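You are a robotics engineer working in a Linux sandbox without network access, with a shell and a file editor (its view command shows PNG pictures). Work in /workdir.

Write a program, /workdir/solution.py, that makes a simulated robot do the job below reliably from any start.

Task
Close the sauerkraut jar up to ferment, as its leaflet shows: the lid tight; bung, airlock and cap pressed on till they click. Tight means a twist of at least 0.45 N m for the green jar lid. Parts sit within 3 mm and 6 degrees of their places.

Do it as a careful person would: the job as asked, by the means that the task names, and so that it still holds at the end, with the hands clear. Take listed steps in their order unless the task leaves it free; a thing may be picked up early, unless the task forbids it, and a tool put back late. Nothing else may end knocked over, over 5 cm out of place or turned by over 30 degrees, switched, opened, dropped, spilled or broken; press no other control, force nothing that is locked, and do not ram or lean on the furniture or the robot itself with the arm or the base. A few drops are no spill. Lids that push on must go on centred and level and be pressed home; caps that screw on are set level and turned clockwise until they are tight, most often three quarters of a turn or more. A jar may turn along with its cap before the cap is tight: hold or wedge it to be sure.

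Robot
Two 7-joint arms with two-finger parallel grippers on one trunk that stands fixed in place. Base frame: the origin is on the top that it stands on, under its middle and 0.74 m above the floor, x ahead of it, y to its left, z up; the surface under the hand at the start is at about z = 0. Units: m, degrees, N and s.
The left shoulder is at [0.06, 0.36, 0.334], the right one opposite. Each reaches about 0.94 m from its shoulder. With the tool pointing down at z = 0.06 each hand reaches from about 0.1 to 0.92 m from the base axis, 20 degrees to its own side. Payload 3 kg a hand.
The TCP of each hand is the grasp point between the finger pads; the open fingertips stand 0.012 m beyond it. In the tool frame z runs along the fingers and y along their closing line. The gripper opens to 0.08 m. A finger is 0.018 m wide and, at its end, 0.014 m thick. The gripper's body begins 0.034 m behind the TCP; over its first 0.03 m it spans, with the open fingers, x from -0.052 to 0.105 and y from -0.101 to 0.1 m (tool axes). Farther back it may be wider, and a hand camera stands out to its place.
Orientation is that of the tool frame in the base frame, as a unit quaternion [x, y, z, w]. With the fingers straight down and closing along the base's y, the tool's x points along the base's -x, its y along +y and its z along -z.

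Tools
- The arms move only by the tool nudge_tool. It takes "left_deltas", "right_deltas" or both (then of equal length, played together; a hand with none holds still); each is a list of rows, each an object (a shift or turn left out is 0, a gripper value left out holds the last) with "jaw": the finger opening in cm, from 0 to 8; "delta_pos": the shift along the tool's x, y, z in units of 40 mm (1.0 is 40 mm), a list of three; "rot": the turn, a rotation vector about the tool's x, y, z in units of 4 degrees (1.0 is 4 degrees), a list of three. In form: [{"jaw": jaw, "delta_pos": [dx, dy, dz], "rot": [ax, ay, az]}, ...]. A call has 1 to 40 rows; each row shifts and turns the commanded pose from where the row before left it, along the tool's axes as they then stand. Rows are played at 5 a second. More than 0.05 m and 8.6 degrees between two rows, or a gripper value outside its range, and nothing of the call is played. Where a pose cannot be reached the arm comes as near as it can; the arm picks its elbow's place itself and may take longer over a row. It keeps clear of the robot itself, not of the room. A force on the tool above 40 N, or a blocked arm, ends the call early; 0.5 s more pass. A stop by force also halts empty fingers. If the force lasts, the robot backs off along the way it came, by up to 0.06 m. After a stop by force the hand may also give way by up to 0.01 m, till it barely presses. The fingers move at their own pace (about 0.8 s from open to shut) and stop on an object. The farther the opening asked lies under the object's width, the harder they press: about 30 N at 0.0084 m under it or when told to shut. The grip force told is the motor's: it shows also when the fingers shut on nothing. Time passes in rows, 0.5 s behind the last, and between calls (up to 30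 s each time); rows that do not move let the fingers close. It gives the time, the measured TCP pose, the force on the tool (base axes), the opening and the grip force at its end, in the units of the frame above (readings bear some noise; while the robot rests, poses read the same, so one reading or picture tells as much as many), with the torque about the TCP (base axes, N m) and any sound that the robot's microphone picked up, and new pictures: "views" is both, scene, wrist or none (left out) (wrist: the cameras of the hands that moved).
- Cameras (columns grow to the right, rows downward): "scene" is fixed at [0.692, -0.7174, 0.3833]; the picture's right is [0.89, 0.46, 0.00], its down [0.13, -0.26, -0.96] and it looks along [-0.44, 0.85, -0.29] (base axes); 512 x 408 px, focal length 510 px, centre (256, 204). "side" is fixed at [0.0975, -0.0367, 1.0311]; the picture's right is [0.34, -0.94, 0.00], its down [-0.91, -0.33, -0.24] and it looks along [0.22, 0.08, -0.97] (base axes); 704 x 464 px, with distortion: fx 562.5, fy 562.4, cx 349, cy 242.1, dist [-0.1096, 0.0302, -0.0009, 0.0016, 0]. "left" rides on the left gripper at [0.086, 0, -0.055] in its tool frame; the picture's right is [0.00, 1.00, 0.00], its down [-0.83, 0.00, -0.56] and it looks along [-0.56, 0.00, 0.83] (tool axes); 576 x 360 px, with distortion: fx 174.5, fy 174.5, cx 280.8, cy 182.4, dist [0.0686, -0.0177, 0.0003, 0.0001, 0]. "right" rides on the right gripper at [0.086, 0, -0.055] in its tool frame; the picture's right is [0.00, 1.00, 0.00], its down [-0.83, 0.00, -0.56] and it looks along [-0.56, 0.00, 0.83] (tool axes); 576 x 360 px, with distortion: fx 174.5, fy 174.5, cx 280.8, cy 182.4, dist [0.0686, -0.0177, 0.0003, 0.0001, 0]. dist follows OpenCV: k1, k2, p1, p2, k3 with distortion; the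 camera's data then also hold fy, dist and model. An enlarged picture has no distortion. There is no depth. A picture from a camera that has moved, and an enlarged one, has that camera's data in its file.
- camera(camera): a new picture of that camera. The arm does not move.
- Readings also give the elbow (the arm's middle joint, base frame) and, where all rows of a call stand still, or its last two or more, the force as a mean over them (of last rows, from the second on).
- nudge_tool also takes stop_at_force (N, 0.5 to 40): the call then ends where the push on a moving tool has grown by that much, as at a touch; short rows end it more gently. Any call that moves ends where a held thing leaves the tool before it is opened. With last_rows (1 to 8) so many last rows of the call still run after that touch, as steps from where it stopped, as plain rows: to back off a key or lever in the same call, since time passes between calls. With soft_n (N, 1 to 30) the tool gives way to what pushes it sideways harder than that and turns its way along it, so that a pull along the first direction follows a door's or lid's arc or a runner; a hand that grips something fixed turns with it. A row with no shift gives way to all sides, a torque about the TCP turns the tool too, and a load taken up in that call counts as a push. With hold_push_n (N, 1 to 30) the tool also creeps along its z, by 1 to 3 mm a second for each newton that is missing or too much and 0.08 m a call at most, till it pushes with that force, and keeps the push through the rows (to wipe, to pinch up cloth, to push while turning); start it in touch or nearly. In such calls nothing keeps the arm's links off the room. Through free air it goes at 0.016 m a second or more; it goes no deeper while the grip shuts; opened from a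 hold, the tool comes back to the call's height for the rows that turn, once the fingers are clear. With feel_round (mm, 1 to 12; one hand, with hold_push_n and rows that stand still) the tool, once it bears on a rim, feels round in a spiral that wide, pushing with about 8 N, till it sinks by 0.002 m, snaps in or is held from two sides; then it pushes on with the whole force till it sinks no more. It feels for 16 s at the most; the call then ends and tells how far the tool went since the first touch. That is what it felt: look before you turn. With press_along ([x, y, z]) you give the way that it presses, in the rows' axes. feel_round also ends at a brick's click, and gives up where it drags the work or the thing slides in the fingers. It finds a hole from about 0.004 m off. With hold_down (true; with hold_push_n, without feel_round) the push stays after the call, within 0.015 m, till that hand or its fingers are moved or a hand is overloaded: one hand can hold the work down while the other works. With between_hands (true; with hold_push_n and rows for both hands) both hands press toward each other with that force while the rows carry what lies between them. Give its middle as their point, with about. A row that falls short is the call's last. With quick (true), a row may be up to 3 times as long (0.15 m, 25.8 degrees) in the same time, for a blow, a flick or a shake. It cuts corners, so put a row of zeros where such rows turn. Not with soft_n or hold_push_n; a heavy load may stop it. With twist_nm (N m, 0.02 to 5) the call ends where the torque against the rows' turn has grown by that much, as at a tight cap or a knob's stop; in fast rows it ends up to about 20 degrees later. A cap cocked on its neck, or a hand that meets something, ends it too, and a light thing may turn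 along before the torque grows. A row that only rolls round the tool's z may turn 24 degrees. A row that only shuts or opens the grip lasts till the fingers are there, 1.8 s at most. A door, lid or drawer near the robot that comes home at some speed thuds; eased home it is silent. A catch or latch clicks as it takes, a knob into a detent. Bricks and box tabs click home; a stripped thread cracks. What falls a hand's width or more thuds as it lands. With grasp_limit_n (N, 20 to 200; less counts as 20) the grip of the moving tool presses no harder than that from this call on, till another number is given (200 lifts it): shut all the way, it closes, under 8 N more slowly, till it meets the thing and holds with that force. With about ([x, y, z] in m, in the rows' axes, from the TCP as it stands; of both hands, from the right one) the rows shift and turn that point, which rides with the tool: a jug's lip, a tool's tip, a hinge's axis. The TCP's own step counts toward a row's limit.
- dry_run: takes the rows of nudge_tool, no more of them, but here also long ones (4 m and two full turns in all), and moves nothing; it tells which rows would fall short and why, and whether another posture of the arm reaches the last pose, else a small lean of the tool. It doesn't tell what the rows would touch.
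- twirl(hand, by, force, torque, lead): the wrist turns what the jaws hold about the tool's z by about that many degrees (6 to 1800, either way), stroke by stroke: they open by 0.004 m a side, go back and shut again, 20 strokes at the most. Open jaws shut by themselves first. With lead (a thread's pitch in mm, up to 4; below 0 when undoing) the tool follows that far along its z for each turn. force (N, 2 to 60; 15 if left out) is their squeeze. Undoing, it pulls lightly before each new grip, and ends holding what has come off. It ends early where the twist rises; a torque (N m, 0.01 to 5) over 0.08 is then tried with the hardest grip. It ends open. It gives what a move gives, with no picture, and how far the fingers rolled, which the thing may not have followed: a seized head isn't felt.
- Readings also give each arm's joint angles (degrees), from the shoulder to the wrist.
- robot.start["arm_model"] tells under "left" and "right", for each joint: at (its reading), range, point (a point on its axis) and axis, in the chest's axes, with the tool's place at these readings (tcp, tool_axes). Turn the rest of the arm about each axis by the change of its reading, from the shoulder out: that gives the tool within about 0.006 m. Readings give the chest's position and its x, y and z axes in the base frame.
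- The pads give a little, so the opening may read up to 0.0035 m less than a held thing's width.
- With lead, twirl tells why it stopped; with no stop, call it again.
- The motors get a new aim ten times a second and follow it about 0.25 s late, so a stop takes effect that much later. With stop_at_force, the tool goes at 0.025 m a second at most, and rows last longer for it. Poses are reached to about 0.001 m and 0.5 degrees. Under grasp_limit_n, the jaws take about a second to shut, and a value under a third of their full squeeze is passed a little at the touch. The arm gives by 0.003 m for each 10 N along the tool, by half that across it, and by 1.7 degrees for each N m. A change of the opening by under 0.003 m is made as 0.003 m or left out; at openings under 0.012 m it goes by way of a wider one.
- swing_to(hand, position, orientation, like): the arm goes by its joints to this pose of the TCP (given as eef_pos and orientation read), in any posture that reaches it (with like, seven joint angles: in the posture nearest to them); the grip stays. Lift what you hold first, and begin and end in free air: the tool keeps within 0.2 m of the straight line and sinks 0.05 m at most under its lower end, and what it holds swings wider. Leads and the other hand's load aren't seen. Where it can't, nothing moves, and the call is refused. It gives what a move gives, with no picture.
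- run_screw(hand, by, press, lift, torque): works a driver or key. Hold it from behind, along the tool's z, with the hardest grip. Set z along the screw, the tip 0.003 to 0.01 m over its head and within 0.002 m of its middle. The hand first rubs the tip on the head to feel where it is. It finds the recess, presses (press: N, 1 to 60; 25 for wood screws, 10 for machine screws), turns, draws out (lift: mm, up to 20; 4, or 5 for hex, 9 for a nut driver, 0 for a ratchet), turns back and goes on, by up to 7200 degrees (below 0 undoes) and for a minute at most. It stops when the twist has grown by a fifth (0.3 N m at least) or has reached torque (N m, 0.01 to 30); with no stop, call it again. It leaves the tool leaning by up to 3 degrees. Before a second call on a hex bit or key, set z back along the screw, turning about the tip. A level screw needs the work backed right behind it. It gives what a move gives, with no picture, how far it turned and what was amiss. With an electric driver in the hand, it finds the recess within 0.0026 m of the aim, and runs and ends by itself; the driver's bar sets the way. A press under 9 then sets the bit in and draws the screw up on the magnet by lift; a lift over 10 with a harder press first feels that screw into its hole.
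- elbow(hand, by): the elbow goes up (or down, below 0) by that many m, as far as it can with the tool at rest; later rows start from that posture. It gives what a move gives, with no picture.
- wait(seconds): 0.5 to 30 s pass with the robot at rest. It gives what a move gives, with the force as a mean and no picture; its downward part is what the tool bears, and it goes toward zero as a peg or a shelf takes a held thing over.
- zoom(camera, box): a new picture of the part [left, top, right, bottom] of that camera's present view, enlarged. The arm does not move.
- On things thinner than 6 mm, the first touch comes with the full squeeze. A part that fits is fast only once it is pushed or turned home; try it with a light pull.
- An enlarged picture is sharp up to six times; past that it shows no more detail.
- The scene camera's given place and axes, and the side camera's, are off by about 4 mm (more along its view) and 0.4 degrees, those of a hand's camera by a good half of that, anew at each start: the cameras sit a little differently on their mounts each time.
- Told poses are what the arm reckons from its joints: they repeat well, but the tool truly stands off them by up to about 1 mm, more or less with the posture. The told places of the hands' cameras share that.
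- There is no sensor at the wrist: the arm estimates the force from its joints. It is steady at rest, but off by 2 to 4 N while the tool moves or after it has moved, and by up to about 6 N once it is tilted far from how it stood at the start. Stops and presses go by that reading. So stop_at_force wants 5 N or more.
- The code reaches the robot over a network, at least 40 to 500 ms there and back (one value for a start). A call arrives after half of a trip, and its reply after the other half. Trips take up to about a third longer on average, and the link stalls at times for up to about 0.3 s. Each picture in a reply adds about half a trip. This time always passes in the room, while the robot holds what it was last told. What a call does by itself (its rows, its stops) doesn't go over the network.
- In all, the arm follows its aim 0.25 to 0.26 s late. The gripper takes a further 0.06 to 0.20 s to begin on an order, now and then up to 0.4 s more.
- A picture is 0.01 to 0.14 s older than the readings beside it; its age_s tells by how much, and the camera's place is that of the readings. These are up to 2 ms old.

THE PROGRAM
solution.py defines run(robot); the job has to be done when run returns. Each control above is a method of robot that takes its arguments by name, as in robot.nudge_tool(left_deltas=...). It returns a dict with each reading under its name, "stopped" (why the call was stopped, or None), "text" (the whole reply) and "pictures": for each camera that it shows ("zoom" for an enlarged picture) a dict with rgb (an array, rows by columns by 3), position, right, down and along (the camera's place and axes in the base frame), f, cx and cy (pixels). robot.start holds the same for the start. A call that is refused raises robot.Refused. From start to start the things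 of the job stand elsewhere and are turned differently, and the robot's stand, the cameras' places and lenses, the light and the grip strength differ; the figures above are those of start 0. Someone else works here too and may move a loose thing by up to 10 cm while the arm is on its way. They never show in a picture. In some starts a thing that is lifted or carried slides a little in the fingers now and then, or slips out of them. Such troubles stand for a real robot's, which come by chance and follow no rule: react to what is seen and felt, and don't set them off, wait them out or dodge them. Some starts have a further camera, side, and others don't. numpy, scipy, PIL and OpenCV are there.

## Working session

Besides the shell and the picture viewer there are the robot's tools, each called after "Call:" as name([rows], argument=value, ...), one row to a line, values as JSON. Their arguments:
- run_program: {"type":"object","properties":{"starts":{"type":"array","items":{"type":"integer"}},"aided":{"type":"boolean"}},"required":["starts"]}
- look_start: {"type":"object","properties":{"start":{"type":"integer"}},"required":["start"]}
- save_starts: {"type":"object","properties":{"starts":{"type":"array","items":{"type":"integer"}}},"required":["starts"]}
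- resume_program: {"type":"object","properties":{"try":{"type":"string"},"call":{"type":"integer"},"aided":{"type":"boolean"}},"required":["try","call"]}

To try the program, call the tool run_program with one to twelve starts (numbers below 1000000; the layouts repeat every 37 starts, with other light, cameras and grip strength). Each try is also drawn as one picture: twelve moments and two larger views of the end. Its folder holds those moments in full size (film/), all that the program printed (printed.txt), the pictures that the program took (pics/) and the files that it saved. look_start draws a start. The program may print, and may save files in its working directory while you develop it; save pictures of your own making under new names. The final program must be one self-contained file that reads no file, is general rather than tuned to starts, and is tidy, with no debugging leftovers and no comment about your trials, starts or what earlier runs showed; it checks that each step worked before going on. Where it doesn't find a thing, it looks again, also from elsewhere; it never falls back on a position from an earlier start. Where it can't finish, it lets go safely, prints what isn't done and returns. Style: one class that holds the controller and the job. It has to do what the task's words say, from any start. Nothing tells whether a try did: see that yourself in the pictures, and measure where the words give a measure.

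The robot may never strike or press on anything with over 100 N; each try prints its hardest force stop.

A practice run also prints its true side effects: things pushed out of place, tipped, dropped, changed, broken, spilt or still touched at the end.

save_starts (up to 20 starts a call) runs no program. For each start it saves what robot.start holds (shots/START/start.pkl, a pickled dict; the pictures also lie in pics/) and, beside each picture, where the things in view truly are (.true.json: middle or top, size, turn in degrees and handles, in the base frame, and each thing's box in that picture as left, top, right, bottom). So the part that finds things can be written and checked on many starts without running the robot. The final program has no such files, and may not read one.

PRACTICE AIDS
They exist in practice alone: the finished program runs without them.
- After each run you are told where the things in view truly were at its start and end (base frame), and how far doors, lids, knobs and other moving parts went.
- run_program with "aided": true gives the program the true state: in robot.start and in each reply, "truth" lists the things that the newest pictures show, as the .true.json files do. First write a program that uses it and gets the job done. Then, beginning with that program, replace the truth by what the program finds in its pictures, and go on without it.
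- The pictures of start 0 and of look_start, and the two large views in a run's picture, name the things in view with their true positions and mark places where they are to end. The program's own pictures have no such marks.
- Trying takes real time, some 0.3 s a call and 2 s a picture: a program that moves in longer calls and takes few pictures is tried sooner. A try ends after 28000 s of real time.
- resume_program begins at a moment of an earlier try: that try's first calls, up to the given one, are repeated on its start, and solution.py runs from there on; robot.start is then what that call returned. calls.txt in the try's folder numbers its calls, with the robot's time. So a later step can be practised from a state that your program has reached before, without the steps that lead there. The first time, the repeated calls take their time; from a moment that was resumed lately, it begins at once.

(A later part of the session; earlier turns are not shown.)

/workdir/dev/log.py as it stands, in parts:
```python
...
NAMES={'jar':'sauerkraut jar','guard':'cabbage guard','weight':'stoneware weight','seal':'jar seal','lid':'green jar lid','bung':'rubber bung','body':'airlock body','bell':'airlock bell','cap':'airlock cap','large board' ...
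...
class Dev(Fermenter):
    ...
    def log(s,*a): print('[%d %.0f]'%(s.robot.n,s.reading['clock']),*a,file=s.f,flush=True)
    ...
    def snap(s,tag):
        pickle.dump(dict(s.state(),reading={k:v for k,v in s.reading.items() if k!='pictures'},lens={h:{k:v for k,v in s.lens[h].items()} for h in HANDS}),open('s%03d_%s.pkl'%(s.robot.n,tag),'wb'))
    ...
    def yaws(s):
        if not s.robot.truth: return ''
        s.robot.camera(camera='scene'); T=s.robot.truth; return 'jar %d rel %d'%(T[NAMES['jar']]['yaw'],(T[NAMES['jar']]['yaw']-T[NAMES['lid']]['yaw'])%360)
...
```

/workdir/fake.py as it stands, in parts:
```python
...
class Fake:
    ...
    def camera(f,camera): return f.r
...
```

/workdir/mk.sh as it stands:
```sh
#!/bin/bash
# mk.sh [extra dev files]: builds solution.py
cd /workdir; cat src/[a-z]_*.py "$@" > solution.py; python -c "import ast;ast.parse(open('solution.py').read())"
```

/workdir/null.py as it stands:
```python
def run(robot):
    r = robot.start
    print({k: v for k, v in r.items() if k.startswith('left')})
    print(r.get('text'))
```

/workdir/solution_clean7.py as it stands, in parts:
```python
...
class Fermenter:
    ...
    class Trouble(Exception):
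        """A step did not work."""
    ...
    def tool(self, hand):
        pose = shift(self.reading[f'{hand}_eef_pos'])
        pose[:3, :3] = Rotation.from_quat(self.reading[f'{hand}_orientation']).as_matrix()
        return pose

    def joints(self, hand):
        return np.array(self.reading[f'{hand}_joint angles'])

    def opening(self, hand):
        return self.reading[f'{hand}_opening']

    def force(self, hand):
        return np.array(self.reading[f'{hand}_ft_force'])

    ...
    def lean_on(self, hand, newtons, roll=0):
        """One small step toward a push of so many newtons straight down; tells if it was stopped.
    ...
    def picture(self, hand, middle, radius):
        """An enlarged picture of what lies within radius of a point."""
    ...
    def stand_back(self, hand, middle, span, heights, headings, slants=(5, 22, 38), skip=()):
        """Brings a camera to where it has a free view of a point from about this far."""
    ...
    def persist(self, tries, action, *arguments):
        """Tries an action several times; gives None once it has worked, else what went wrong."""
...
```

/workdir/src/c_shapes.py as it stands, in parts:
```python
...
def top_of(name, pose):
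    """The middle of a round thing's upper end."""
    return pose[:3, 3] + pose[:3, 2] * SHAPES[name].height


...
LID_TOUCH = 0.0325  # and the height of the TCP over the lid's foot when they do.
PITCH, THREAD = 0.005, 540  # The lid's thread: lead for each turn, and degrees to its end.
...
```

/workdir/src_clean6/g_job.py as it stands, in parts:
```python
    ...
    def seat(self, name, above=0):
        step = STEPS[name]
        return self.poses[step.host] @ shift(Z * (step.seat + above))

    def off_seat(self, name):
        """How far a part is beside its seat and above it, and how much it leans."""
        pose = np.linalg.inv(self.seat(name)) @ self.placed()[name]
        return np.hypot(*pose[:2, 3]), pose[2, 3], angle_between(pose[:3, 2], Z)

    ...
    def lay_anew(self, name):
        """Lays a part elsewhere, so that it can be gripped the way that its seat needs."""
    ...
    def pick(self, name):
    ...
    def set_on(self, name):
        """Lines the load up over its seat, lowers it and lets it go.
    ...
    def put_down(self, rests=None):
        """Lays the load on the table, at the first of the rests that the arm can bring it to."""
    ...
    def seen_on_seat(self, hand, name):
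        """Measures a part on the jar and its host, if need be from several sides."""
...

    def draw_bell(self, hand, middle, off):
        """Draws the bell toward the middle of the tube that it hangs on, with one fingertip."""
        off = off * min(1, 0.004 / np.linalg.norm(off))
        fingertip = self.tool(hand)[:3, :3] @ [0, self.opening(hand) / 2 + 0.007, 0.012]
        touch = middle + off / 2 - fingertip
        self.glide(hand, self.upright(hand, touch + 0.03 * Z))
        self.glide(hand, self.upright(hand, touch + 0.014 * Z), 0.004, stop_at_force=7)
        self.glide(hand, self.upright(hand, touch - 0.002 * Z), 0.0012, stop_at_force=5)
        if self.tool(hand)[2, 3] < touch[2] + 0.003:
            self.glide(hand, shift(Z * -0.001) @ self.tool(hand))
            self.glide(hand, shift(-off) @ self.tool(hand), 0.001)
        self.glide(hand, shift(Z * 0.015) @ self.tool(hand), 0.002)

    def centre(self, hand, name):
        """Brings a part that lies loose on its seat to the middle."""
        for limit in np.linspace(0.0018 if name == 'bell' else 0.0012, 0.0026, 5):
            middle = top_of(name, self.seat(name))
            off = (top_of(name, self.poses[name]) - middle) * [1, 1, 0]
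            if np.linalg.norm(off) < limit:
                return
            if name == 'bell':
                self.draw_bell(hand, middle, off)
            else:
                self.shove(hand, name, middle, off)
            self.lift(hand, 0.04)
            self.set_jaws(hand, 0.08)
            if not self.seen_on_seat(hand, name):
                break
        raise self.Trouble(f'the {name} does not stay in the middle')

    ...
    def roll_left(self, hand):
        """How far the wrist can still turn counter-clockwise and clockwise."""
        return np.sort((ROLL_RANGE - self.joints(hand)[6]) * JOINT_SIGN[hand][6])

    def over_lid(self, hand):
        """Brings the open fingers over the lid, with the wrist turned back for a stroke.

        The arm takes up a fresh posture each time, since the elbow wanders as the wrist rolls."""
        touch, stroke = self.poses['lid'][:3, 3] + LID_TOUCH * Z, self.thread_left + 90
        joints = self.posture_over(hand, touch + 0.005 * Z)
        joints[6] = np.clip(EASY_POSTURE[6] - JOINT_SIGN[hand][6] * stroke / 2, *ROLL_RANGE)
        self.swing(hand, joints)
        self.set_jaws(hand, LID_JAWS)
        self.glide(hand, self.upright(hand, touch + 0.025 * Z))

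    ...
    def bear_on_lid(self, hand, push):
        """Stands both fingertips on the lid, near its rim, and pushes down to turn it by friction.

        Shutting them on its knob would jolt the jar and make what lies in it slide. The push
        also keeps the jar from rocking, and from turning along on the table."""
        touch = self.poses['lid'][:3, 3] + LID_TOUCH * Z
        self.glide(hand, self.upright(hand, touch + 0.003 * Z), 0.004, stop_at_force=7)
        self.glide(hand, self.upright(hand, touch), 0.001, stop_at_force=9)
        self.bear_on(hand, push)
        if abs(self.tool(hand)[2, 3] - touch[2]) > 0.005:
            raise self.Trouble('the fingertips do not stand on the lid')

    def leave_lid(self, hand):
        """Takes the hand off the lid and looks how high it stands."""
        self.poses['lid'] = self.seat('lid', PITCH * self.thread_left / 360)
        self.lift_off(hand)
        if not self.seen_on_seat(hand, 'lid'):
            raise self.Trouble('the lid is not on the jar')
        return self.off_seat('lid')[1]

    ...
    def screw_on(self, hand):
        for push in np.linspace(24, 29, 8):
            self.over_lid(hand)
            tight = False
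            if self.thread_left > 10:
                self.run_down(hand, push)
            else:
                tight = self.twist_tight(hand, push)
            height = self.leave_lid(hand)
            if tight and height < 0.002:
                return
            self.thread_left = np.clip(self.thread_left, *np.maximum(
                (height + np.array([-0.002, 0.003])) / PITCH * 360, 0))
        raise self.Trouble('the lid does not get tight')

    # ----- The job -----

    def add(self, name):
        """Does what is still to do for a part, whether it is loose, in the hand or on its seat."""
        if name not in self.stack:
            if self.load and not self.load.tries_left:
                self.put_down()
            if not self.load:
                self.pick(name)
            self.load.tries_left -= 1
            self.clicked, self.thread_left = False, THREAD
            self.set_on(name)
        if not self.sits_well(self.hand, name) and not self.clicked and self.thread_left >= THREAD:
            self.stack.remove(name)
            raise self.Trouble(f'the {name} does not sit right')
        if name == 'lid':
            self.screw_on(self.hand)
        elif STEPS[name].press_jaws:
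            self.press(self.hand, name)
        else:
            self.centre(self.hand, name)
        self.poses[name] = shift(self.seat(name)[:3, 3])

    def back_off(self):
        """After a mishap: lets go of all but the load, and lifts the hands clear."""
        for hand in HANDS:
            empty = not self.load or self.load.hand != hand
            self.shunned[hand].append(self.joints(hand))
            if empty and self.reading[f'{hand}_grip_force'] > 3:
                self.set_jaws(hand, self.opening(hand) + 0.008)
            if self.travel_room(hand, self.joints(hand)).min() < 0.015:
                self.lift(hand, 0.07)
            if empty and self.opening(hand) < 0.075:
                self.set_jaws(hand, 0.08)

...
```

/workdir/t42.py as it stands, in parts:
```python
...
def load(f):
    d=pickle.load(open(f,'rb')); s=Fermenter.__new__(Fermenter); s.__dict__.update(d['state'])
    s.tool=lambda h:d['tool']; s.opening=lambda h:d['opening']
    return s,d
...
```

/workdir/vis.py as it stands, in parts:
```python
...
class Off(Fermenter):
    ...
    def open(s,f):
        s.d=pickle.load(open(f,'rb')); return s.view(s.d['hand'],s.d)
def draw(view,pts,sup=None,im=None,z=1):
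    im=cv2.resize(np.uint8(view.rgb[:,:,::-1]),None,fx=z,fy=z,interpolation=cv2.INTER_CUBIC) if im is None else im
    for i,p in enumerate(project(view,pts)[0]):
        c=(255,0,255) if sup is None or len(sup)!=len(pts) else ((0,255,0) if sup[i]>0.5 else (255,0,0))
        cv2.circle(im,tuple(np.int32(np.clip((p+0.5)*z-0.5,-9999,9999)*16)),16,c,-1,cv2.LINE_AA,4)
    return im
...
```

Call:
resume_program(try="158_start279", call=276, aided=true)

```text
start 279: the program ran to its end; ended at 344 s after 0 calls; force stops 1, the hardest at 41 N; side effects: none; picture: runs/159_start279/film.png
truly, at the start (base frame, m): sauerkraut jar middle [0.352, 0.057, 0.059], turned -119.0 degrees; cabbage guard middle [0.296, 0.432, 0.024], turned -88.0 degrees; stoneware weight middle [0.319, 0.229, 0.024], turned -118.0 degrees; jar seal middle [0.475, 0.365, 0.015], turned 92.0 degrees; airlock bell middle [0.257, -0.098, 0.01], turned -90.0 degrees; green jar lid middle [0.43, 0.236, 0.028], turned -87.0 degrees; rubber bung middle [0.432, -0.187, 0.022], turned 149.0 degrees; airlock body middle [0.364, -0.234, 0.024], turned -164.0 degrees; airlock cap middle [0.44, -0.065, 0.012], turned 98.0 degrees; airlock board middle [0.355, -0.14, 0.017], turned -90.0 degrees; fermenting jar leaflet middle [0.641, 0.028, 0.133], turned -90.0 degrees; jar parts board middle [0.367, 0.293, 0.005], turned -87.0 degrees
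truly, at the end (base frame, m): sauerkraut jar middle [0.352, 0.057, 0.059], turned -119.0 degrees; cabbage guard middle [0.35, 0.056, 0.097], turned -28.0 degrees; stoneware weight middle [0.351, 0.056, 0.098], turned 98.0 degrees; jar seal middle [0.352, 0.057, 0.117], turned 27.0 degrees; airlock bell middle [0.257, -0.098, 0.01], turned -90.0 degrees; green jar lid middle [0.352, 0.057, 0.124], turned 77.0 degrees; rubber bung middle [0.432, -0.187, 0.022], turned 149.0 degrees; airlock body middle [0.364, -0.234, 0.024], turned -164.0 degrees; airlock cap middle [0.44, -0.065, 0.012], turned 98.0 degrees; airlock board middle [0.355, -0.14, 0.017], turned -90.0 degrees; fermenting jar leaflet middle [0.641, 0.028, 0.133], turned -90.0 degrees; jar parts board middle [0.367, 0.293, 0.005], turned -87.0 degrees
{'left_eef_pos': [0.3509, 0.0577, 0.2037], 'left_orientation': [0.995, 0.1, -0.001, -0.001], 'left_ft_force': [0.0, -1.3, -1.8], 'left_mean force': [0.01, -1.34, -1.87], 'left_torque': [0.21, 0.16, -0.11], 'left_opening': 0.08, 'left_grip_force': 0.0, 'left_joint angles': [22.8, -10.6, 23.9, 151.0, 6.8, 39.0, -127.4], 'left_elbow': [0.0622, 0.3231, 0.6589]}
clock: 343.7
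left_eef_pos: [0.3509, 0.0577, 0.2037]
left_orientation: [0.995, 0.1, -0.001, -0.001]
left_ft_force: [0.0, -1.3, -1.8]
left_mean force: [0.01, -1.34, -1.87]
left_torque: [0.21, 0.16, -0.11]
left_opening: 0.08
left_grip_force: 0.0
left_joint angles: [22.8, -10.6, 23.9, 151.0, 6.8, 39.0, -127.4]
left_elbow: [0.0622, 0.3231, 0.6589]
right_eef_pos: [0.2459, -0.7591, 0.3643]
right_orientation: [0.175, 0.985, 0.0, 0.002]
right_ft_force: [-0.4, 1.1, 1.8]
right_mean force: [-0.37, 1.25, 1.68]
right_torque: [-0.01, 0.16, 0.24]
right_opening: 0.08
right_grip_force: 0.1
right_joint angles: [-64.1, -20.1, -0.8, 135.2, -0.2, 64.8, -44.7]
right_elbow: [0.045, -0.3328, 0.6592]
chest position: [-0.0001, -0.0, 0.334]
chest axes: [[1.0, 0.0, 0.0], [0.0, 1.0, 0.0], [0.0, 0.0, 1.0]]
stops so far: 1, the hardest at 41 N
```

```bash
cd /workdir && cp solution.py null.py && cp solution_clean7.py solution.py
```

```text
(no output)
```

```bash
cd /workdir && cat > dev/lean.py <<'E'
_lo=Dev.lean_on
def _lean(s,hand,n,roll=0):
    r=_lo(s,hand,n,roll)
    if 'lid' in s.stack and s.stack[-1]=='lid':
        t=s.tool(hand); s.log('   lean',round(n),roll,round(s.thread_left),'F',s.force(hand),'T',s.reading[hand+'_torque'],'at',(t[:3,3]-s.poses['jar'][:3,3]*[1,1,0])*1000,'tilt',t[:2,2]*57.3,'open %.1f'%(s.opening(hand)*1000),r)
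    return r
Dev.lean_on=_lean
def MAIN(s):
    s.persist(2,s.survey)
    for n in ('guard','weight','seal','lid'): s.persist(12,s.add,n)
_ol=Dev.over_lid
def _over(s,hand):
    s.snap('over'); _ol(s,hand); s.log('* over',s.joints(hand))
Dev.over_lid=_over
E
./mk.sh dev/log.py dev/lean.py; sed -n 1,128p src/b_arm.py | grep -nE "ROLL_RANGE|EASY|JOINT_LOW|JOINT_HIGH" | head
```

```text
8:JOINT_LOW = np.array([-164, -99, -164, 6, -164, -33, -209])
9:JOINT_HIGH = np.array([164, 99, 164, 174, 164, 179, 119])
10:ROLL_RANGE = np.array([JOINT_LOW[6] + 12, JOINT_HIGH[6] - 12])
11:EASY_POSTURE = np.array([25, 0, 0, 130, 0, 55, -45])
12:EASY_RANGE = np.array([120, 90, 90, 150, 110, 110, 250])
106:    spare = np.minimum(joints - JOINT_LOW, JOINT_HIGH - joints)
107:    costs = (4 / np.maximum(spare, 1) + ((joints - EASY_POSTURE) / EASY_RANGE) ** 2).sum(-1)
```

Call:
run_program(starts=[279], aided=true)

```text
start 279: the program ran to its end; ended at 385 s after 325 calls; force stops 0; side effects: none; picture: runs/160_start279/film.png
truly, at the start (base frame, m): sauerkraut jar middle [0.352, 0.057, 0.059], turned -119.0 degrees; cabbage guard middle [0.296, 0.432, 0.024], turned -88.0 degrees; stoneware weight middle [0.319, 0.229, 0.024], turned -118.0 degrees; jar seal middle [0.475, 0.365, 0.015], turned 92.0 degrees; airlock bell middle [0.257, -0.098, 0.01], turned -90.0 degrees; green jar lid middle [0.43, 0.236, 0.028], turned -87.0 degrees; rubber bung middle [0.432, -0.187, 0.022], turned 149.0 degrees; airlock body middle [0.364, -0.234, 0.024], turned -164.0 degrees; airlock cap middle [0.44, -0.065, 0.012], turned 98.0 degrees; airlock board middle [0.355, -0.14, 0.017], turned -90.0 degrees; fermenting jar leaflet middle [0.641, 0.028, 0.133],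 turned -90.0 degrees; jar parts board middle [0.367, 0.293, 0.005], turned -87.0 degrees
truly, at the end (base frame, m): sauerkraut jar middle [0.352, 0.057, 0.059], turned -120.0 degrees; cabbage guard middle [0.352, 0.058, 0.097], turned -29.0 degrees; stoneware weight middle [0.352, 0.058, 0.098], turned 75.0 degrees; jar seal middle [0.352, 0.057, 0.117], turned 2.0 degrees; airlock bell middle [0.257, -0.098, 0.01], turned -90.0 degrees; green jar lid middle [0.352, 0.057, 0.123], turned 54.0 degrees; rubber bung middle [0.432, -0.187, 0.022], turned 149.0 degrees; airlock body middle [0.364, -0.234, 0.024], turned -164.0 degrees; airlock cap middle [0.44, -0.065, 0.012], turned 98.0 degrees; airlock board middle [0.355, -0.14, 0.017], turned -90.0 degrees; fermenting jar leaflet middle [0.641, 0.028, 0.133], turned -90.0 degrees; jar parts board middle [0.367, 0.293, 0.005], turned -87.0 degrees
[]
```

```bash
cd /workdir && cp solution_clean7.py solution.py; d=$(ls -d runs/*_start279 | tail -1); sed -n '/=== add lid/,$p' $d/log.txt | cut -c1-200
```

```text
[154 201] === add lid
[157 205] v44 inspect lid OK sup 0.93 fill 0.76 at [429.1 236.6  27.8] tilt 0.2 err [-0.9  0.6 -0.2] 0 0.8s
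[157 205] take lid left tcp [ 0.  -0.  35.4] tilt 0 open 0.0592 [ 20.5   0.4  -2.  158.2  -0.5  21.4 -38. ]
[160 209] v45 take lid OK sup 0.92 fill 0.72 at [429.  236.3  27.6] tilt 0.2 err [-1.   0.3 -0.4] 0 0.1s
[164 217]   shut 0.0473 38.9
[165 219] held 0.0473 39.2
[169 222] v46 check_load lid OK sup 0.91 fill 0.56 at [350.9  56.1 170.3] tilt 0.4 err [-0.1  0.1  0.3] 0 0.4s
[169 222]   in hand moved [-1.  -0.3  0.3] [-0.2  0.2 -0. ]
[170 222] v47 check_host jar OK sup 0.84 fill -0.86 at [351.6  57.6  59.7] tilt 0.1 err [-0.4  0.6  0.7] 0 0.1s
[173 228] * let go [ 0.8 10.6  0.4]
[174 228] !! GUARD [0. 2.]
[179 233] v48 check_host jar OK sup 0.88 fill -0.89 at [351.9  57.8  59.8] tilt 0.2 err [-0.1  0.8  0.8] 0 0.1s
[180 233] v49 seen_on_seat lid OK sup 0.89 fill 0.73 at [351.5  57.7 131.2] tilt 0.2 err [-0.5  0.7  0.2] 0 0.1s
[180 233] * off seat lid True [0.2 6.9 0.1]
[185 242] * over [ 41.3  -4.9   4.8 152.2   1.5  32.8 105.6]
[186 242] * bear on lid 540 jar -119 rel 0
[189 246]    lean 14 0 540 F [-0.2 -1.6  7.2] T [0.29, 0.21, 0.0] at [ -0.6  -0.4 146.6] tilt [0.  0.2] open 71.9 False
[190 247]    lean 14 0 540 F [-0.6 -1.   9.7] T [0.31, 0.23, 0.01] at [ -0.6  -0.4 146.6] tilt [0.  0.2] open 71.9 False
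[191 248]    lean 14 0 540 F [-1.2 -0.2 12.3] T [0.3, 0.25, 0.01] at [ -0.6  -0.4 146.6] tilt [0.  0.2] open 71.9 False
[192 249]    lean 14 0 540 F [-1.2 -0.2 12.1] T [0.3, 0.23, 0.01] at [ -0.6  -0.4 146.6] tilt [0.  0.2] open 71.9 False
[193 250]    lean 14 0 540 F [-1.2 -0.2 12.2] T [0.3, 0.23, 0.01] at [ -0.6  -0.4 146.6] tilt [0.  0.2] open 71.9 False
[194 251]    lean 14 0 540 F [-2.   0.7 14.8] T [0.32, 0.24, 0.01] at [ -0.5  -0.4 146.6] tilt [0.  0.2] open 71.9 False
[194 251] * borne 1.4 [-2.   0.7 14.8]
[196 254]    lean 14 0 505 F [ 2.8 -1.  13.1] T [0.31, 0.33, 0.22] at [ -0.5  -0.6 146.1] tilt [0.2 0.1] open 71.9 False
[198 256]    lean 14 0 470 F [ 0.5 -0.9 14.3] T [0.23, -0.14, -0.02] at [ -0.4  -0.7 145.7] tilt [ 0.3 -0. ] open 71.9 False
[200 258]    lean 14 0 435 F [ 1.4 -3.9 13.9] T [-0.1, 0.31, -0.07] at [ -0.3  -1.  145.2] tilt [ 0.3 -0.2] open 71.9 False
[202 260]    lean 14 0 400 F [-2.7 -2.3 14.1] T [-0.09, 0.2, 0.08] at [ -0.6  -1.3 144.6] tilt [0. 0.] open 71.9 False
[204 262]    lean 14 0 365 F [-2.  -2.3 13.6] T [-0.02, 0.27, -0.03] at [ -0.9  -1.1 144.1] tilt [0. 0.] open 71.9 False
[206 265]    lean 14 0 330 F [-2.2  1.5 16.6] T [0.19, 0.2, -0.08] at [ -1.1  -0.9 143.8] tilt [0.2 0.1] open 71.9 False
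[208 267]    lean 14 0 295 F [-1.2 -1.2 14.4] T [0.3, 0.15, -0.02] at [ -1.2  -0.5 143.4] tilt [ 0.2 -0. ] open 71.9 False
[210 269]    lean 14 0 260 F [-2.1 -0.2 14.8] T [0.07, 0.2, -0.08] at [ -0.8  -0.7 142.8] tilt [ 0. -0.] open 71.9 False
[212 271]    lean 14 0 236 F [-0.7  0.2 14.1] T [0.06, 0.41, 0.04] at [ -0.8  -0.7 142.5] tilt [ 0. -0.] open 71.9 False
[213 271] * run down 236 27/12/3 -5/16/0 -8/14/0 7/14/3 -3/13/3 -12/16/1 -3/17/2 -10/17/2 5/14/0 jar -119 rel 302
[214 272]    lean 0 0 236 F [ 0.5 -1.2  9.1] T [0.04, 0.39, 0.06] at [ -0.8  -0.7 142.5] tilt [ 0. -0.] open 71.9 False
[215 273]    lean 0 0 236 F [2.3 0.3 4.4] T [0.03, 0.34, 0.08] at [ -0.9  -0.7 142.5] tilt [0.1 0.1] open 71.9 False
[221 279] v50 check_host jar OK sup 0.93 fill -0.80 at [352.  57.  60.] tilt 0.1 err [-0.  0.  1.] 0 0.1s
[222 279] v51 seen_on_seat lid OK sup 0.92 fill 0.79 at [352.   57.1 127. ] tilt 0.2 err [0.  0.1 0. ] 0 0.2s
[222 279] * off seat lid True [0.  2.5 0.1]
[229 293] * over [ 28.   -4.4  18.4 152.3   2.5  31.7 108.4]
[230 293] * bear on lid 236 jar -119 rel 303
[233 297]    lean 15 0 236 F [-1.6 -0.1  8.2] T [0.31, 0.06, 0.11] at [ -0.1   0.7 142.6] tilt [-0.  -0.2] open 71.9 False
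[234 298]    lean 15 0 236 F [-2.5  0.7 10.8] T [0.33, 0.07, 0.09] at [ -0.1   0.7 142.6] tilt [-0.  -0.2] open 71.9 False
[235 299]    lean 15 0 236 F [ 0.6 -0.3  9.9] T [0.34, 0.08, 0.08] at [ -0.1   0.7 142.6] tilt [-0.  -0.2] open 71.9 False
[236 300]    lean 15 0 236 F [ 0.1  0.5 12.5] T [0.36, 0.11, 0.1] at [ -0.1   0.7 142.6] tilt [-0.  -0.2] open 71.9 False
[237 301]    lean 15 0 236 F [-0.7  1.  15. ] T [0.38, 0.09, 0.12] at [ -0.1   0.7 142.6] tilt [-0.  -0.2] open 71.9 False
[237 301] * borne 1.6 [-0.7  1.  15. ]
[239 303]    lean 15 0 201 F [ 0.6  2.2 15.4] T [0.29, 0.31, -0.01] at [ -0.    0.4 142.1] tilt [0. 0.] open 71.9 False
[240 304]    lean 25 6 195 F [-2.6 -0.5 17.8] T [0.26, 0.11, 0.14] at [  0.1   0.3 141.8] tilt [0. 0.] open 71.9 False
[241 305]    lean 25 6 189 F [ 0.2 -0.3 19.6] T [0.23, 0.27, 0.18] at [  0.1   0.2 141.7] tilt [0.1 0. ] open 71.9 False
[242 306]    lean 25 6 183 F [-1.4  0.1 22.9] T [0.25, 0.24, 0.23] at [  0.1   0.2 141.6] tilt [0.1 0. ] open 71.9 False
[243 307]    lean 25 6 177 F [-0.9  0.7 22. ] T [0.25, 0.3, 0.06] at [  0.1   0.1 141.5] tilt [0.2 0. ] open 71.9 False
[244 308]    lean 25 6 171 F [-1.9  1.9 24.8] T [0.22, 0.22, 0.09] at [  0.1   0.1 141.4] tilt [ 0.2 -0. ] open 71.9 False
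[245 309]    lean 25 6 165 F [-1.4  1.  22.8] T [0.23, 0.13, 0.08] at [  0.1   0.  141.4] tilt [ 0.3 -0. ] open 71.9 False
[246 310]    lean 25 6 159 F [-0.2  0.5 23.3] T [0.28, -0.05, 0.01] at [  0.1   0.  141.3] tilt [ 0.1 -0. ] open 71.9 False
[247 311]    lean 25 6 153 F [-3.  -0.7 25.4] T [0.16, 0.11, 0.07] at [ -0.    0.  141.3] tilt [ 0.4 -0.2] open 71.9 False
[248 312]    lean 25 6 147 F [ 1.5  1.  24.3] T [0.31, 0.14, 0.1] at [ -0.   -0.2 141.1] tilt [ 0.2 -0. ] open 71.9 False
[249 313]    lean 25 6 141 F [ 0.9  1.  24.1] T [0.27, 0.13, 0.03] at [ -0.1  -0.2 141.1] tilt [ 0.4 -0.2] open 71.9 False
[250 314]    lean 25 6 135 F [ 0.8  0.3 23. ] T [0.37, 0.01, 0.09] at [ -0.1  -0.2 141. ] tilt [ 0.2 -0.2] open 71.9 False
[251 315]    lean 25 6 129 F [ 0.2  1.1 25.3] T [0.27, 0.11, 0.09] at [ -0.2  -0.2 140.9] tilt [ 0.3 -0.4] open 71.9 False
[252 316]    lean 25 6 123 F [-0.1  2.1 24.7] T [0.12, 0.16, 0.04] at [ -0.2  -0.2 140.9] tilt [ 0.3 -0.4] open 71.9 False
[253 317]    lean 25 6 117 F [ 0.3 -2.6 22.7] T [0.18, 0.2, 0.17] at [ -0.2  -0.3 140.7] tilt [ 0.2 -0.2] open 71.9 False
[254 318]    lean 25 6 111 F [-0.8 -1.3 26.9] T [0.3, 0.2, 0.1] at [ -0.3  -0.2 140.7] tilt [ 0.2 -0.5] open 71.9 False
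[255 319]    lean 25 6 105 F [-3.8 -1.4 24.2] T [0.26, 0.15, 0.09] at [ -0.3  -0.2 140.6] tilt [ 0.2 -0.5] open 71.9 False
[256 320]    lean 25 6 99 F [ 1.3  1.5 23.9] T [0.13, 0.29, 0.07] at [ -0.4  -0.3 140.6] tilt [ 0.  -0.3] open 71.9 False
[257 321]    lean 25 6 93 F [-0.1  1.6 27.4] T [0.21, 0.26, 0.1] at [ -0.4  -0.3 140.5] tilt [ 0.  -0.2] open 71.9 False
[258 322]    lean 25 6 87 F [-1.1  1.2 25.4] T [0.27, 0.37, 0.13] at [ -0.5  -0.3 140.4] tilt [ 0.  -0.2] open 71.9 False
[259 323]    lean 25 6 81 F [-1.9  1.9 25.1] T [0.34, 0.29, 0.18] at [ -0.5  -0.3 140.3] tilt [-0.  -0.2] open 71.9 False
[260 324]    lean 25 6 75 F [ 0.3 -2.1 23.6] T [0.34, 0.36, 0.14] at [ -0.5  -0.2 140.3] tilt [-0.1 -0.4] open 71.9 False
[261 325]    lean 25 6 69 F [ 1.5  1.2 23.3] T [0.22, 0.34, 0.09] at [ -0.6  -0.2 140.2] tilt [-0.  -0.2] open 71.9 False
[262 326]    lean 25 6 63 F [-0.8 -2.2 23.6] T [0.42, 0.24, 0.09] at [ -0.6  -0.2 140.1] tilt [-0.  -0.2] open 71.9 False
[263 327]    lean 25 6 57 F [ 1.2  0.  23.8] T [0.38, 0.32, 0.18] at [ -0.6  -0.2 140.1] tilt [-0.1 -0.1] open 71.9 False
[264 328]    lean 25 6 51 F [-0.5  0.8 24.3] T [0.5, 0.43, 0.08] at [ -0.6  -0.2 140. ] tilt [0. 0.] open 71.9 False
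[265 329]    lean 25 6 45 F [-2.3  1.1 24.8] T [0.41, 0.25, -0.04] at [ -0.6  -0.1 139.9] tilt [0. 0.] open 71.9 False
[266 330]    lean 25 6 39 F [ 2.6  1.4 24.1] T [0.34, 0.46, 0.01] at [ -0.6  -0.1 139.8] tilt [0. 0.] open 71.9 False
[267 331]    lean 25 6 33 F [-1.9  1.1 24.9] T [0.46, 0.31, 0.11] at [ -0.6  -0.1 139.8] tilt [0. 0.] open 71.9 False
[268 332]    lean 25 6 27 F [-0.1 -2.2 22.8] T [0.29, 0.27, 0.09] at [ -0.6   0.  139.7] tilt [0. 0.] open 71.9 False
[269 333]    lean 25 6 21 F [-0.2 -0.9 26.6] T [0.32, 0.29, 0.06] at [ -0.7   0.  139.6] tilt [0.1 0. ] open 71.9 False
[270 334]    lean 25 6 15 F [ 1.5  0.2 24.4] T [0.44, 0.2, 0.2] at [ -0.8   0.1 139.4] tilt [0.1 0. ] open 71.9 False
[271 335]    lean 25 6 9 F [ 1.3  2.1 26.8] T [0.3, 0.26, 0.08] at [ -0.8   0.2 139.3] tilt [0.2 0. ] open 71.9 False
[272 336]    lean 25 6 3 F [-3.2  2.5 26.1] T [0.22, 0.08, 0.03] at [ -0.8   0.2 139.2] tilt [0.1 0. ] open 71.9 False
[273 336] * run down 3 3/15/2 jar -119 rel 175
[274 337]    lean 0 0 3 F [-0.6  0.7 17.4] T [0.2, 0.08, -0.01] at [ -0.8   0.2 139.3] tilt [0.2 0. ] open 71.9 False
[275 338]    lean 0 0 3 F [ 0.8 -0.9 11.4] T [0.15, 0.02, -0.03] at [ -0.8   0.2 139.3] tilt [0.2 0. ] open 71.9 False
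[276 339]    lean 0 0 3 F [-0.3 -1.2  6.8] T [0.11, -0.04, -0.01] at [ -0.8   0.3 139.3] tilt [0.2 0. ] open 71.9 False
[282 344] v52 check_host jar OK sup 0.92 fill -0.88 at [352.   57.4  60.4] tilt 0.0 err [0.  0.4 1.4] 0 0.1s
[283 344] v53 seen_on_seat lid OK sup 0.90 fill 0.75 at [351.9  57.5 123.7] tilt 0.2 err [-0.1  0.5 -0.3] 0 0.1s
[283 344] * off seat lid True [ 0.1 -1.2  0.2]
[287 352] * over [ 28.8  -4.   17.6 152.4   2.4  31.4   2.9]
[295 358] * TWIST idle 0.07 ['11', '10', '7', '7', '6', '7', '7', '10'] [ 29.1  -3.9  17.3 152.4   2.3  31.3  -3.5]
[296 358] * bear on lid 3 jar -119 rel 176
[299 362]    lean 25 0 3 F [ 0.   1.5 11.2] T [-0.02, 0.19, -0.02] at [  0.3  -0.2 139.5] tilt [-0.1  0.2] open 71.9 False
[300 363]    lean 25 0 3 F [-2.2  0.2 16.1] T [0.01, 0.23, 0.0] at [  0.3  -0.1 139.5] tilt [0. 0.] open 71.9 False
[301 364]    lean 25 0 3 F [-3.3  1.5 21.3] T [0.02, 0.24, -0.03] at [  0.3  -0.2 139.4] tilt [0. 0.] open 71.9 False
[302 365]    lean 25 0 3 F [-3.8  1.8 21.6] T [0.03, 0.25, 0.01] at [  0.3  -0.2 139.4] tilt [0. 0.] open 71.9 False
[303 366]    lean 25 0 3 F [-1.5  1.8 23.5] T [0.06, 0.26, -0.02] at [  0.3  -0.2 139.4] tilt [ 0.1 -0. ] open 71.9 False
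[303 366] * borne 1.7 [-1.5  1.8 23.5]
[304 367]    lean 25 2 3 F [-1.9  2.7 22.8] T [-0.01, 0.24, 0.13] at [  0.3  -0.2 139.4] tilt [ 0.1 -0. ] open 71.9 False
[305 368]    lean 25 2 3 F [-4.4  0.4 26.3] T [0.03, 0.17, 0.11] at [  0.3  -0.2 139.4] tilt [ 0.2 -0.2] open 71.9 False
[306 369]    lean 25 2 3 F [ 0.4  2.3 21.7] T [-0.02, 0.2, 0.08] at [  0.3  -0.2 139.4] tilt [ 0.2 -0.2] open 71.9 False
[307 370]    lean 25 2 3 F [-0.4 -1.1 23.5] T [0.24, 0.22, 0.08] at [  0.3  -0.2 139.4] tilt [ 0.2 -0.4] open 71.9 False
[308 371]    lean 25 2 3 F [-1.3 -0.5 24. ] T [0.09, 0.27, 0.32] at [  0.3  -0.3 139.3] tilt [ 0.2 -0.3] open 71.9 False
[309 372]    lean 25 0.8 3 F [-1.4 -0.1 24.3] T [0.1, 0.23, 0.46] at [  0.3  -0.3 139.3] tilt [ 0.2 -0.4] open 71.9 False
[310 373]    lean 25 0.8 3 F [-2.5  0.1 26.7] T [0.12, 0.27, 0.72] at [  0.3  -0.3 139.3] tilt [ 0.2 -0.4] open 71.9 False
[311 374]    lean 25 0.8 3 F [-2.6  0.  26.9] T [0.12, 0.26, 0.77] at [  0.3  -0.3 139.3] tilt [ 0.2 -0.4] open 71.9 False
[312 375]    lean 25 0.8 3 F [-2.1 -0.2 25.4] T [0.33, 0.21, 0.84] at [  0.3  -0.7 139.4] tilt [ 0.2 -0.4] open 71.6 False
[313 375] * TWIST True 9 13/22/3 11/26/4 8/21/2 8/23/1 32/24/1 46/24/1 72/26/2 77/26/2 84/25/2 z 139.4 jar -120 rel 186
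[314 376]    lean 0 0 3 F [ 1.7 -1.2 16.4] T [0.13, 0.3, 0.59] at [  0.2  -0.7 139.2] tilt [ 0.2 -0.4] open 71.6 False
[315 378]    lean 0 0 3 F [ 1.  -0.9 12.1] T [0.09, 0.28, 0.24] at [  0.3  -1.  139.1] tilt [ 0.1 -0.2] open 71.9 False
[316 378]    lean 0 0 3 F [ 2.6 -2.4  6.5] T [0.05, 0.25, 0.19] at [  0.3  -1.  139.2] tilt [ 0.1 -0.2] open 71.9 False
[322 384] v54 check_host jar OK sup 0.82 fill -0.90 at [351.4  57.5  60.2] tilt 0.2 err [-0.6  0.5  1.2] 0 0.1s
[323 384] v55 seen_on_seat lid OK sup 0.92 fill 0.73 at [351.2  57.3 123.7] tilt 0.2 err [-0.8  0.3  0.7] 0 0.1s
[323 384] * off seat lid True [ 0.2 -1.   0.3]
[323 384] now guard [ 0  1 97] t0 weight [ 0  1 98] t0 lid [  0   0 123] t0
[324 384] FINAL guard [ 0  1 97] t0 weight [ 0  1 98] t0 seal [  0   0 117] t0 lid [  0   0 123] t0 bung [  80 -244   22] t0 body [  12 -291   24] t101 bell [ -95 -155   10] t89 cap [  88 -122   12] t
```

```bash
cd /workdir && cat > t48.py <<'E'
import glob,re,pickle,numpy as np,cv2,os
from PIL import Image
ims=[]
for f in sorted(glob.glob('runs/*/log.txt')):
    for m in re.finditer(r'PEEK v(\d+) (.*)',open(f).read()):
        p=os.path.dirname(f)+'/v%03d.pkl'%int(m.group(1))
        if not os.path.exists(p): continue
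        d=pickle.load(open(p,'rb')); a=np.ascontiguousarray(d['rgb'][:,108:468]); a=cv2.resize(a,(240,240))
        cv2.putText(a,f.split('/')[1]+' '+m.group(2).split()[-2]+m.group(2).split()[-1],(2,12),0,.4,(255,255,255)); ims.append(a)
print(len(ims)); ims=ims[::2][:15]+[0*ims[0]]*15
Image.fromarray(np.vstack([np.hstack(ims[i*5:i*5+5]) for i in range(3)])).save('m.png')
E
python t48.py
```

```text
0Traceback (most recent call last):
  File "/workdir/t48.py", line 10, in <module>
    print(len(ims)); ims=ims[::2][:15]+[0*ims[0]]*15
                                          ~~~^^^
IndexError: list index out of range
```

View /workdir/m.png

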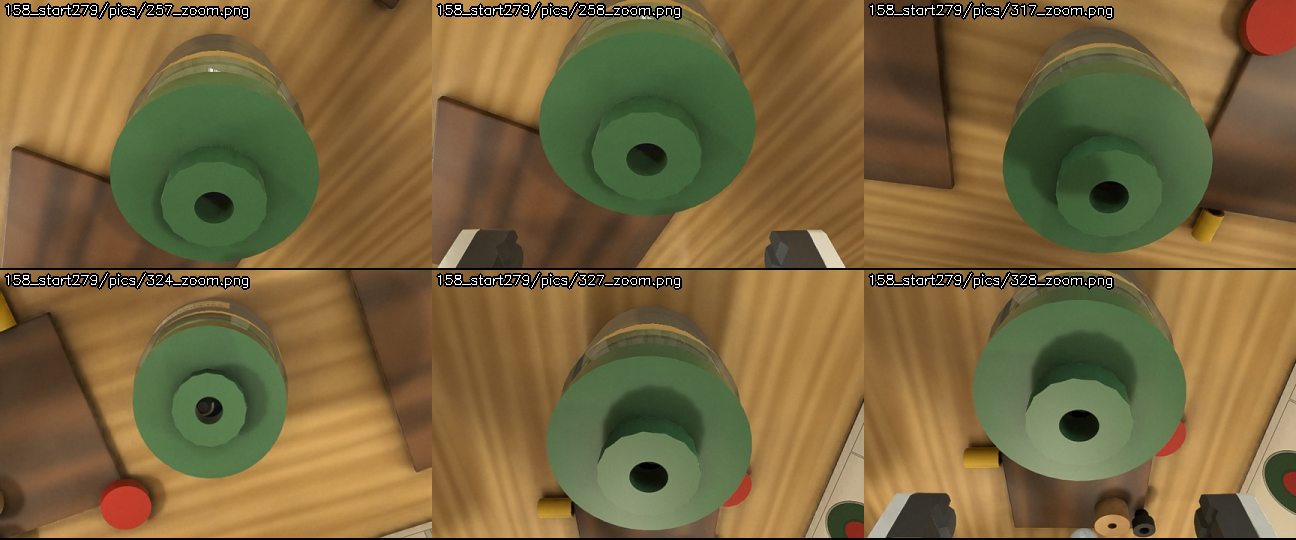

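```bash
cd /workdir && cp -r src src_clean7 && python - <<'E'
p='src/g_job.py'; t=open(p).read()
def rep(a,b):
    global t
    assert t.count(a)==1,a
    t=t.replace(a,b)
rep('''    def over_lid(self, hand):
''','''    def over_lid(self, hand, stroke):
''')
rep('''        touch, stroke = self.poses['lid'][:3, 3] + LID_TOUCH * Z, self.thread_left + 90
''','''        touch = self.poses['lid'][:3, 3] + LID_TOUCH * Z
''')
rep('''            self.over_lid(hand)
''','''            self.over_lid(hand, self.thread_left + 90)
''')
rep('''        raise self.Trouble('the lid does not get tight')
''','''        raise self.Trouble('the lid does not get tight')

    def unscrew(self, hand):
        """Turns the lid back, and on for a whole stroke once it is near the top of its thread."""
        for push in np.linspace(26, 30, 6):
            nearly_off = self.off_seat('lid')[1] > 0.004
            self.over_lid(hand, -360)
            self.bear_on_lid(hand, 0.6 * push if nearly_off else push)
            for _ in range(int(-self.roll_left(hand)[0] / 12)):
                self.thread_left = min(self.thread_left + 12, THREAD)
                if self.lean_on(hand, 0.6 * push if nearly_off else push, -12):
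                    break
            if self.leave_lid(hand) > 0.0055 and nearly_off:
                return
        raise self.Trouble('the lid does not come off')

    def look_inside(self, hand):
        """Measures the guard's stem and the weight round it through the hole in the lid."""
        tip = top_of('guard', self.seat('guard'))
        self.stand_back(hand, tip, 0.11, (90,), np.arange(0, 360, 20), (0,), self.stack)
        view = self.picture(hand, tip, 0.014)
        return view
''')
rep('''    def draw_bell(self, hand, middle, off):
        """Draws the bell toward the middle of the tube that it hangs on, with one fingertip."""
''','''    def draw(self, hand, middle, off):
        """Draws a part toward the middle with one fingertip on its top."""
''')
rep('''        """Brings a part that lies loose on its seat to the middle."""
''','''        """Brings a part that lies loose on its seat to the middle.

        Where the seal leaves the fingers too little room, the weight is drawn by the guard's stem."""
''')
rep('''                self.draw_bell(hand, middle, off)
''','''                self.draw(hand, middle, off)
            elif 'seal' in self.stack and np.linalg.norm(off) > 0.0045:
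                self.draw(hand, top_of('guard', self.seat('guard')), off)
''')
rep('''    def back_off(self):
''','''    def reopen(self):
        """Takes the lid off again, and brings what has slid under it back to the middle."""
        if 'lid' in self.stack:
            self.unscrew(self.hand)
            self.stack.remove('lid')
        if self.load:
            self.put_down()
        elif self.off_seat('lid')[0] < 0.03:
            self.lay_anew('lid')
        self.add('weight')

    def back_off(self):
''')
open(p,'w').write(t)
E
cat > dev/peek.py <<'E'
def rel(s):
    s.robot.camera(camera='scene'); t=s.robot.truth; j=np.array(t[NAMES['jar']]['centre']); return [np.round(j*1000)[:2]]+[np.round((np.array(t[NAMES[k]]['centre'])-j)[:2]*1000) for k in ('guard','weight')]
def peek(s):
    s.robot.camera(camera='scene'); v=s.look_inside(s.hand); s.log('* INSIDE v%d'%v.n,*rel(s))
_dr=Dev.draw
def _draw(s,hand,m,off):
    a=rel(s); _dr(s,hand,m,off); s.log('* draw',off*1000,*a,'->',*rel(s))
Dev.draw=_draw
_ll=Dev.leave_lid
def _leave(s,hand):
    h=_ll(s,hand); s.log('* left lid %.1f'%(h*1000),round(s.thread_left),s.yaws(),*rel(s)); return h
Dev.leave_lid=_leave
def MAIN(s):
    s.persist(2,s.survey)
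    for n in ('guard','weight','seal','lid'): s.persist(12,s.add,n)
    s.snap('closed'); peek(s)
    s.unscrew(s.hand); peek(s); s.stack.remove('lid')
    for _ in range(2):
        s.pick('lid'); s.set_on('lid'); s.seen_on_seat(s.hand,'lid'); peek(s); s.stack.remove('lid')
    s.snap('reopen'); s.log('* REOPEN',s.persist(4,s.reopen),*rel(s))
E
./mk.sh dev/log.py dev/peek.py
```

```text
(no output)
```

Call:
run_program(starts=[279,195,257,5], aided=true)

```text
start 279: the program ran to its end; ended at 718 s after 610 calls; force stops 0; side effects: none; picture: runs/161_start279/film.png
truly, at the start (base frame, m): sauerkraut jar middle [0.352, 0.057, 0.059], turned -119.0 degrees; cabbage guard middle [0.296, 0.432, 0.024], turned -88.0 degrees; stoneware weight middle [0.319, 0.229, 0.024], turned -118.0 degrees; jar seal middle [0.475, 0.365, 0.015], turned 92.0 degrees; airlock bell middle [0.257, -0.098, 0.01], turned -90.0 degrees; green jar lid middle [0.43, 0.236, 0.028], turned -87.0 degrees; rubber bung middle [0.432, -0.187, 0.022], turned 149.0 degrees; airlock body middle [0.364, -0.234, 0.024], turned -164.0 degrees; airlock cap middle [0.44, -0.065, 0.012], turned 98.0 degrees; airlock board middle [0.355, -0.14, 0.017], turned -90.0 degrees; fermenting jar leaflet middle [0.641, 0.028, 0.133], turned -90.0 degrees; jar parts board middle [0.367, 0.293, 0.005], turned -87.0 degrees
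truly, at the end (base frame, m): sauerkraut jar middle [0.341, 0.063, 0.059], turned -119.0 degrees; cabbage guard middle [0.342, 0.063, 0.097], turned -18.0 degrees; stoneware weight middle [0.342, 0.063, 0.098], turned 92.0 degrees; jar seal middle [0.342, 0.063, 0.117], turned 57.0 degrees; airlock bell middle [0.257, -0.098, 0.01], turned -90.0 degrees; green jar lid middle [0.46, 0.1, 0.019], turned -128.0 degrees; rubber bung middle [0.432, -0.187, 0.022], turned 149.0 degrees; airlock body middle [0.364, -0.234, 0.024], turned -164.0 degrees; airlock cap middle [0.44, -0.065, 0.012], turned 98.0 degrees; airlock board middle [0.355, -0.14, 0.017], turned -90.0 degrees; jar parts board middle [0.367, 0.293, 0.005], turned -87.0 degrees; fermenting jar leaflet middle [0.641, 0.028, 0.133], turned -90.0 degrees
[]

start 195: the program ran to its end; ended at 591 s after 417 calls; force stops 2, the hardest at 40 N; side effects: none; picture: runs/161_start195/film.png
truly, at the start (base frame, m): sauerkraut jar middle [0.302, -0.108, 0.059], turned 122.0 degrees; cabbage guard middle [0.274, 0.188, 0.027], turned -91.0 degrees; stoneware weight middle [0.296, 0.304, 0.015], turned 160.0 degrees; jar seal middle [0.462, 0.195, 0.015], turned 179.0 degrees; airlock bell middle [0.43, -0.249, 0.027], turned -164.0 degrees; green jar lid middle [0.335, 0.061, 0.028], turned -117.0 degrees; rubber bung middle [0.348, -0.221, 0.022], turned -123.0 degrees; airlock body middle [0.373, -0.368, 0.026], turned -130.0 degrees; airlock cap middle [0.297, -0.313, 0.016], turned 88.0 degrees; fermenting jar leaflet middle [0.59, -0.167, 0.133], turned -93.0 degrees; airlock board middle [0.355, -0.29, 0.017], turned -90.0 degrees
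truly, at the end (base frame, m): sauerkraut jar middle [0.312, -0.121, 0.059], turned -88.0 degrees; cabbage guard middle [0.313, -0.121, 0.097], turned -90.0 degrees; stoneware weight middle [0.313, -0.121, 0.098], turned 102.0 degrees; jar seal middle [0.312, -0.122, 0.117], turned -92.0 degrees; airlock bell middle [0.43, -0.249, 0.027], turned -164.0 degrees; green jar lid middle [0.312, -0.121, 0.123], turned -159.0 degrees; rubber bung middle [0.348, -0.221, 0.022], turned -123.0 degrees; airlock body middle [0.373, -0.368, 0.026], turned -130.0 degrees; airlock cap middle [0.297, -0.313, 0.016], turned 88.0 degrees
FAILED Trouble('the jar is not where it was')
[]

start 257: the program ran to its end; ended at 755 s after 587 calls; force stops 1, the hardest at 47 N; side effects: none; picture: runs/161_start257/film.png
truly, at the start (base frame, m): sauerkraut jar middle [0.39, -0.031, 0.059], turned -88.0 degrees; cabbage guard middle [0.274, 0.363, 0.027], turned 16.0 degrees; stoneware weight middle [0.238, 0.203, 0.024], turned 122.0 degrees; jar seal middle [0.469, 0.321, 0.013], turned 138.0 degrees; airlock bell middle [0.378, -0.256, 0.027], turned -96.0 degrees; green jar lid middle [0.397, 0.171, 0.028], turned -95.0 degrees; rubber bung middle [0.268, -0.126, 0.013], turned -20.0 degrees; airlock body middle [0.341, -0.181, 0.027], turned 174.0 degrees; airlock cap middle [0.283, -0.233, 0.012], turned -175.0 degrees; fermenting jar leaflet middle [0.631, -0.012, 0.133], turned -89.0 degrees; airlock board middle [0.381, -0.205, 0.017], turned -102.0 degrees
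truly, at the end (base frame, m): sauerkraut jar middle [0.382, -0.032, 0.059], turned -88.0 degrees; cabbage guard middle [0.383, -0.031, 0.097], turned 21.0 degrees; stoneware weight middle [0.382, -0.031, 0.098], turned 177.0 degrees; jar seal middle [0.383, -0.031, 0.117], turned 104.0 degrees; airlock bell middle [0.378, -0.256, 0.027], turned -96.0 degrees; green jar lid middle [0.48, -0.42, 0.019], turned -26.0 degrees; rubber bung middle [0.268, -0.126, 0.013], turned -20.0 degrees; airlock body middle [0.341, -0.181, 0.027], turned 174.0 degrees; airlock cap middle [0.283, -0.233, 0.012], turned -175.0 degrees; airlock board middle [0.381, -0.205, 0.017], turned -102.0 degrees; fermenting jar leaflet middle [0.631, -0.012, 0.133], turned -89.0 degrees; jar parts board middle [0.343, 0.236, 0.005], turned -95.0 degrees
[]

start 5: the program ran to its end; ended at 792 s after 525 calls; force stops 6, the hardest at 58 N; side effects: none; picture: runs/161_start5/film.png
truly, at the start (base frame, m): sauerkraut jar middle [0.341, 0.025, 0.059], turned -91.0 degrees; cabbage guard middle [0.258, 0.362, 0.027], turned 163.0 degrees; stoneware weight middle [0.242, 0.204, 0.024], turned 170.0 degrees; jar seal middle [0.418, 0.346, 0.015], turned -23.0 degrees; airlock bell middle [0.422, -0.288, 0.01], turned -3.0 degrees; green jar lid middle [0.405, 0.168, 0.028], turned -96.0 degrees; rubber bung middle [0.442, -0.097, 0.013], turned 112.0 degrees; airlock body middle [0.277, -0.09, 0.018], turned 101.0 degrees; airlock cap middle [0.269, -0.237, 0.014], turned 132.0 degrees; airlock board middle [0.355, -0.19, 0.017], turned -90.0 degrees; fermenting jar leaflet middle [0.623, -0.027, 0.133], turned -89.0 degrees; jar parts board middle [0.352,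 0.234, 0.005], turned -96.0 degrees
truly, at the end (base frame, m): sauerkraut jar middle [0.339, 0.025, 0.059], turned -99.0 degrees; cabbage guard middle [0.338, 0.024, 0.097], turned 128.0 degrees; stoneware weight middle [0.338, 0.024, 0.098], turned -163.0 degrees; jar seal middle [0.34, 0.025, 0.117], turned -42.0 degrees; airlock bell middle [0.422, -0.288, 0.01], turned -3.0 degrees; green jar lid middle [0.339, 0.025, 0.123], turned 53.0 degrees; rubber bung middle [0.442, -0.097, 0.013], turned 112.0 degrees; airlock body middle [0.277, -0.09, 0.018], turned 101.0 degrees; airlock cap middle [0.269, -0.237, 0.014], turned 132.0 degrees; jar parts board middle [0.352, 0.234, 0.005], turned -96.0 degrees; airlock board middle [0.355, -0.19, 0.017], turned -90.0 degrees; fermenting jar leaflet middle [0.623, -0.027, 0.133], turned -89.0 degrees
FAILED Trouble('the lid does not come off')
[]
```

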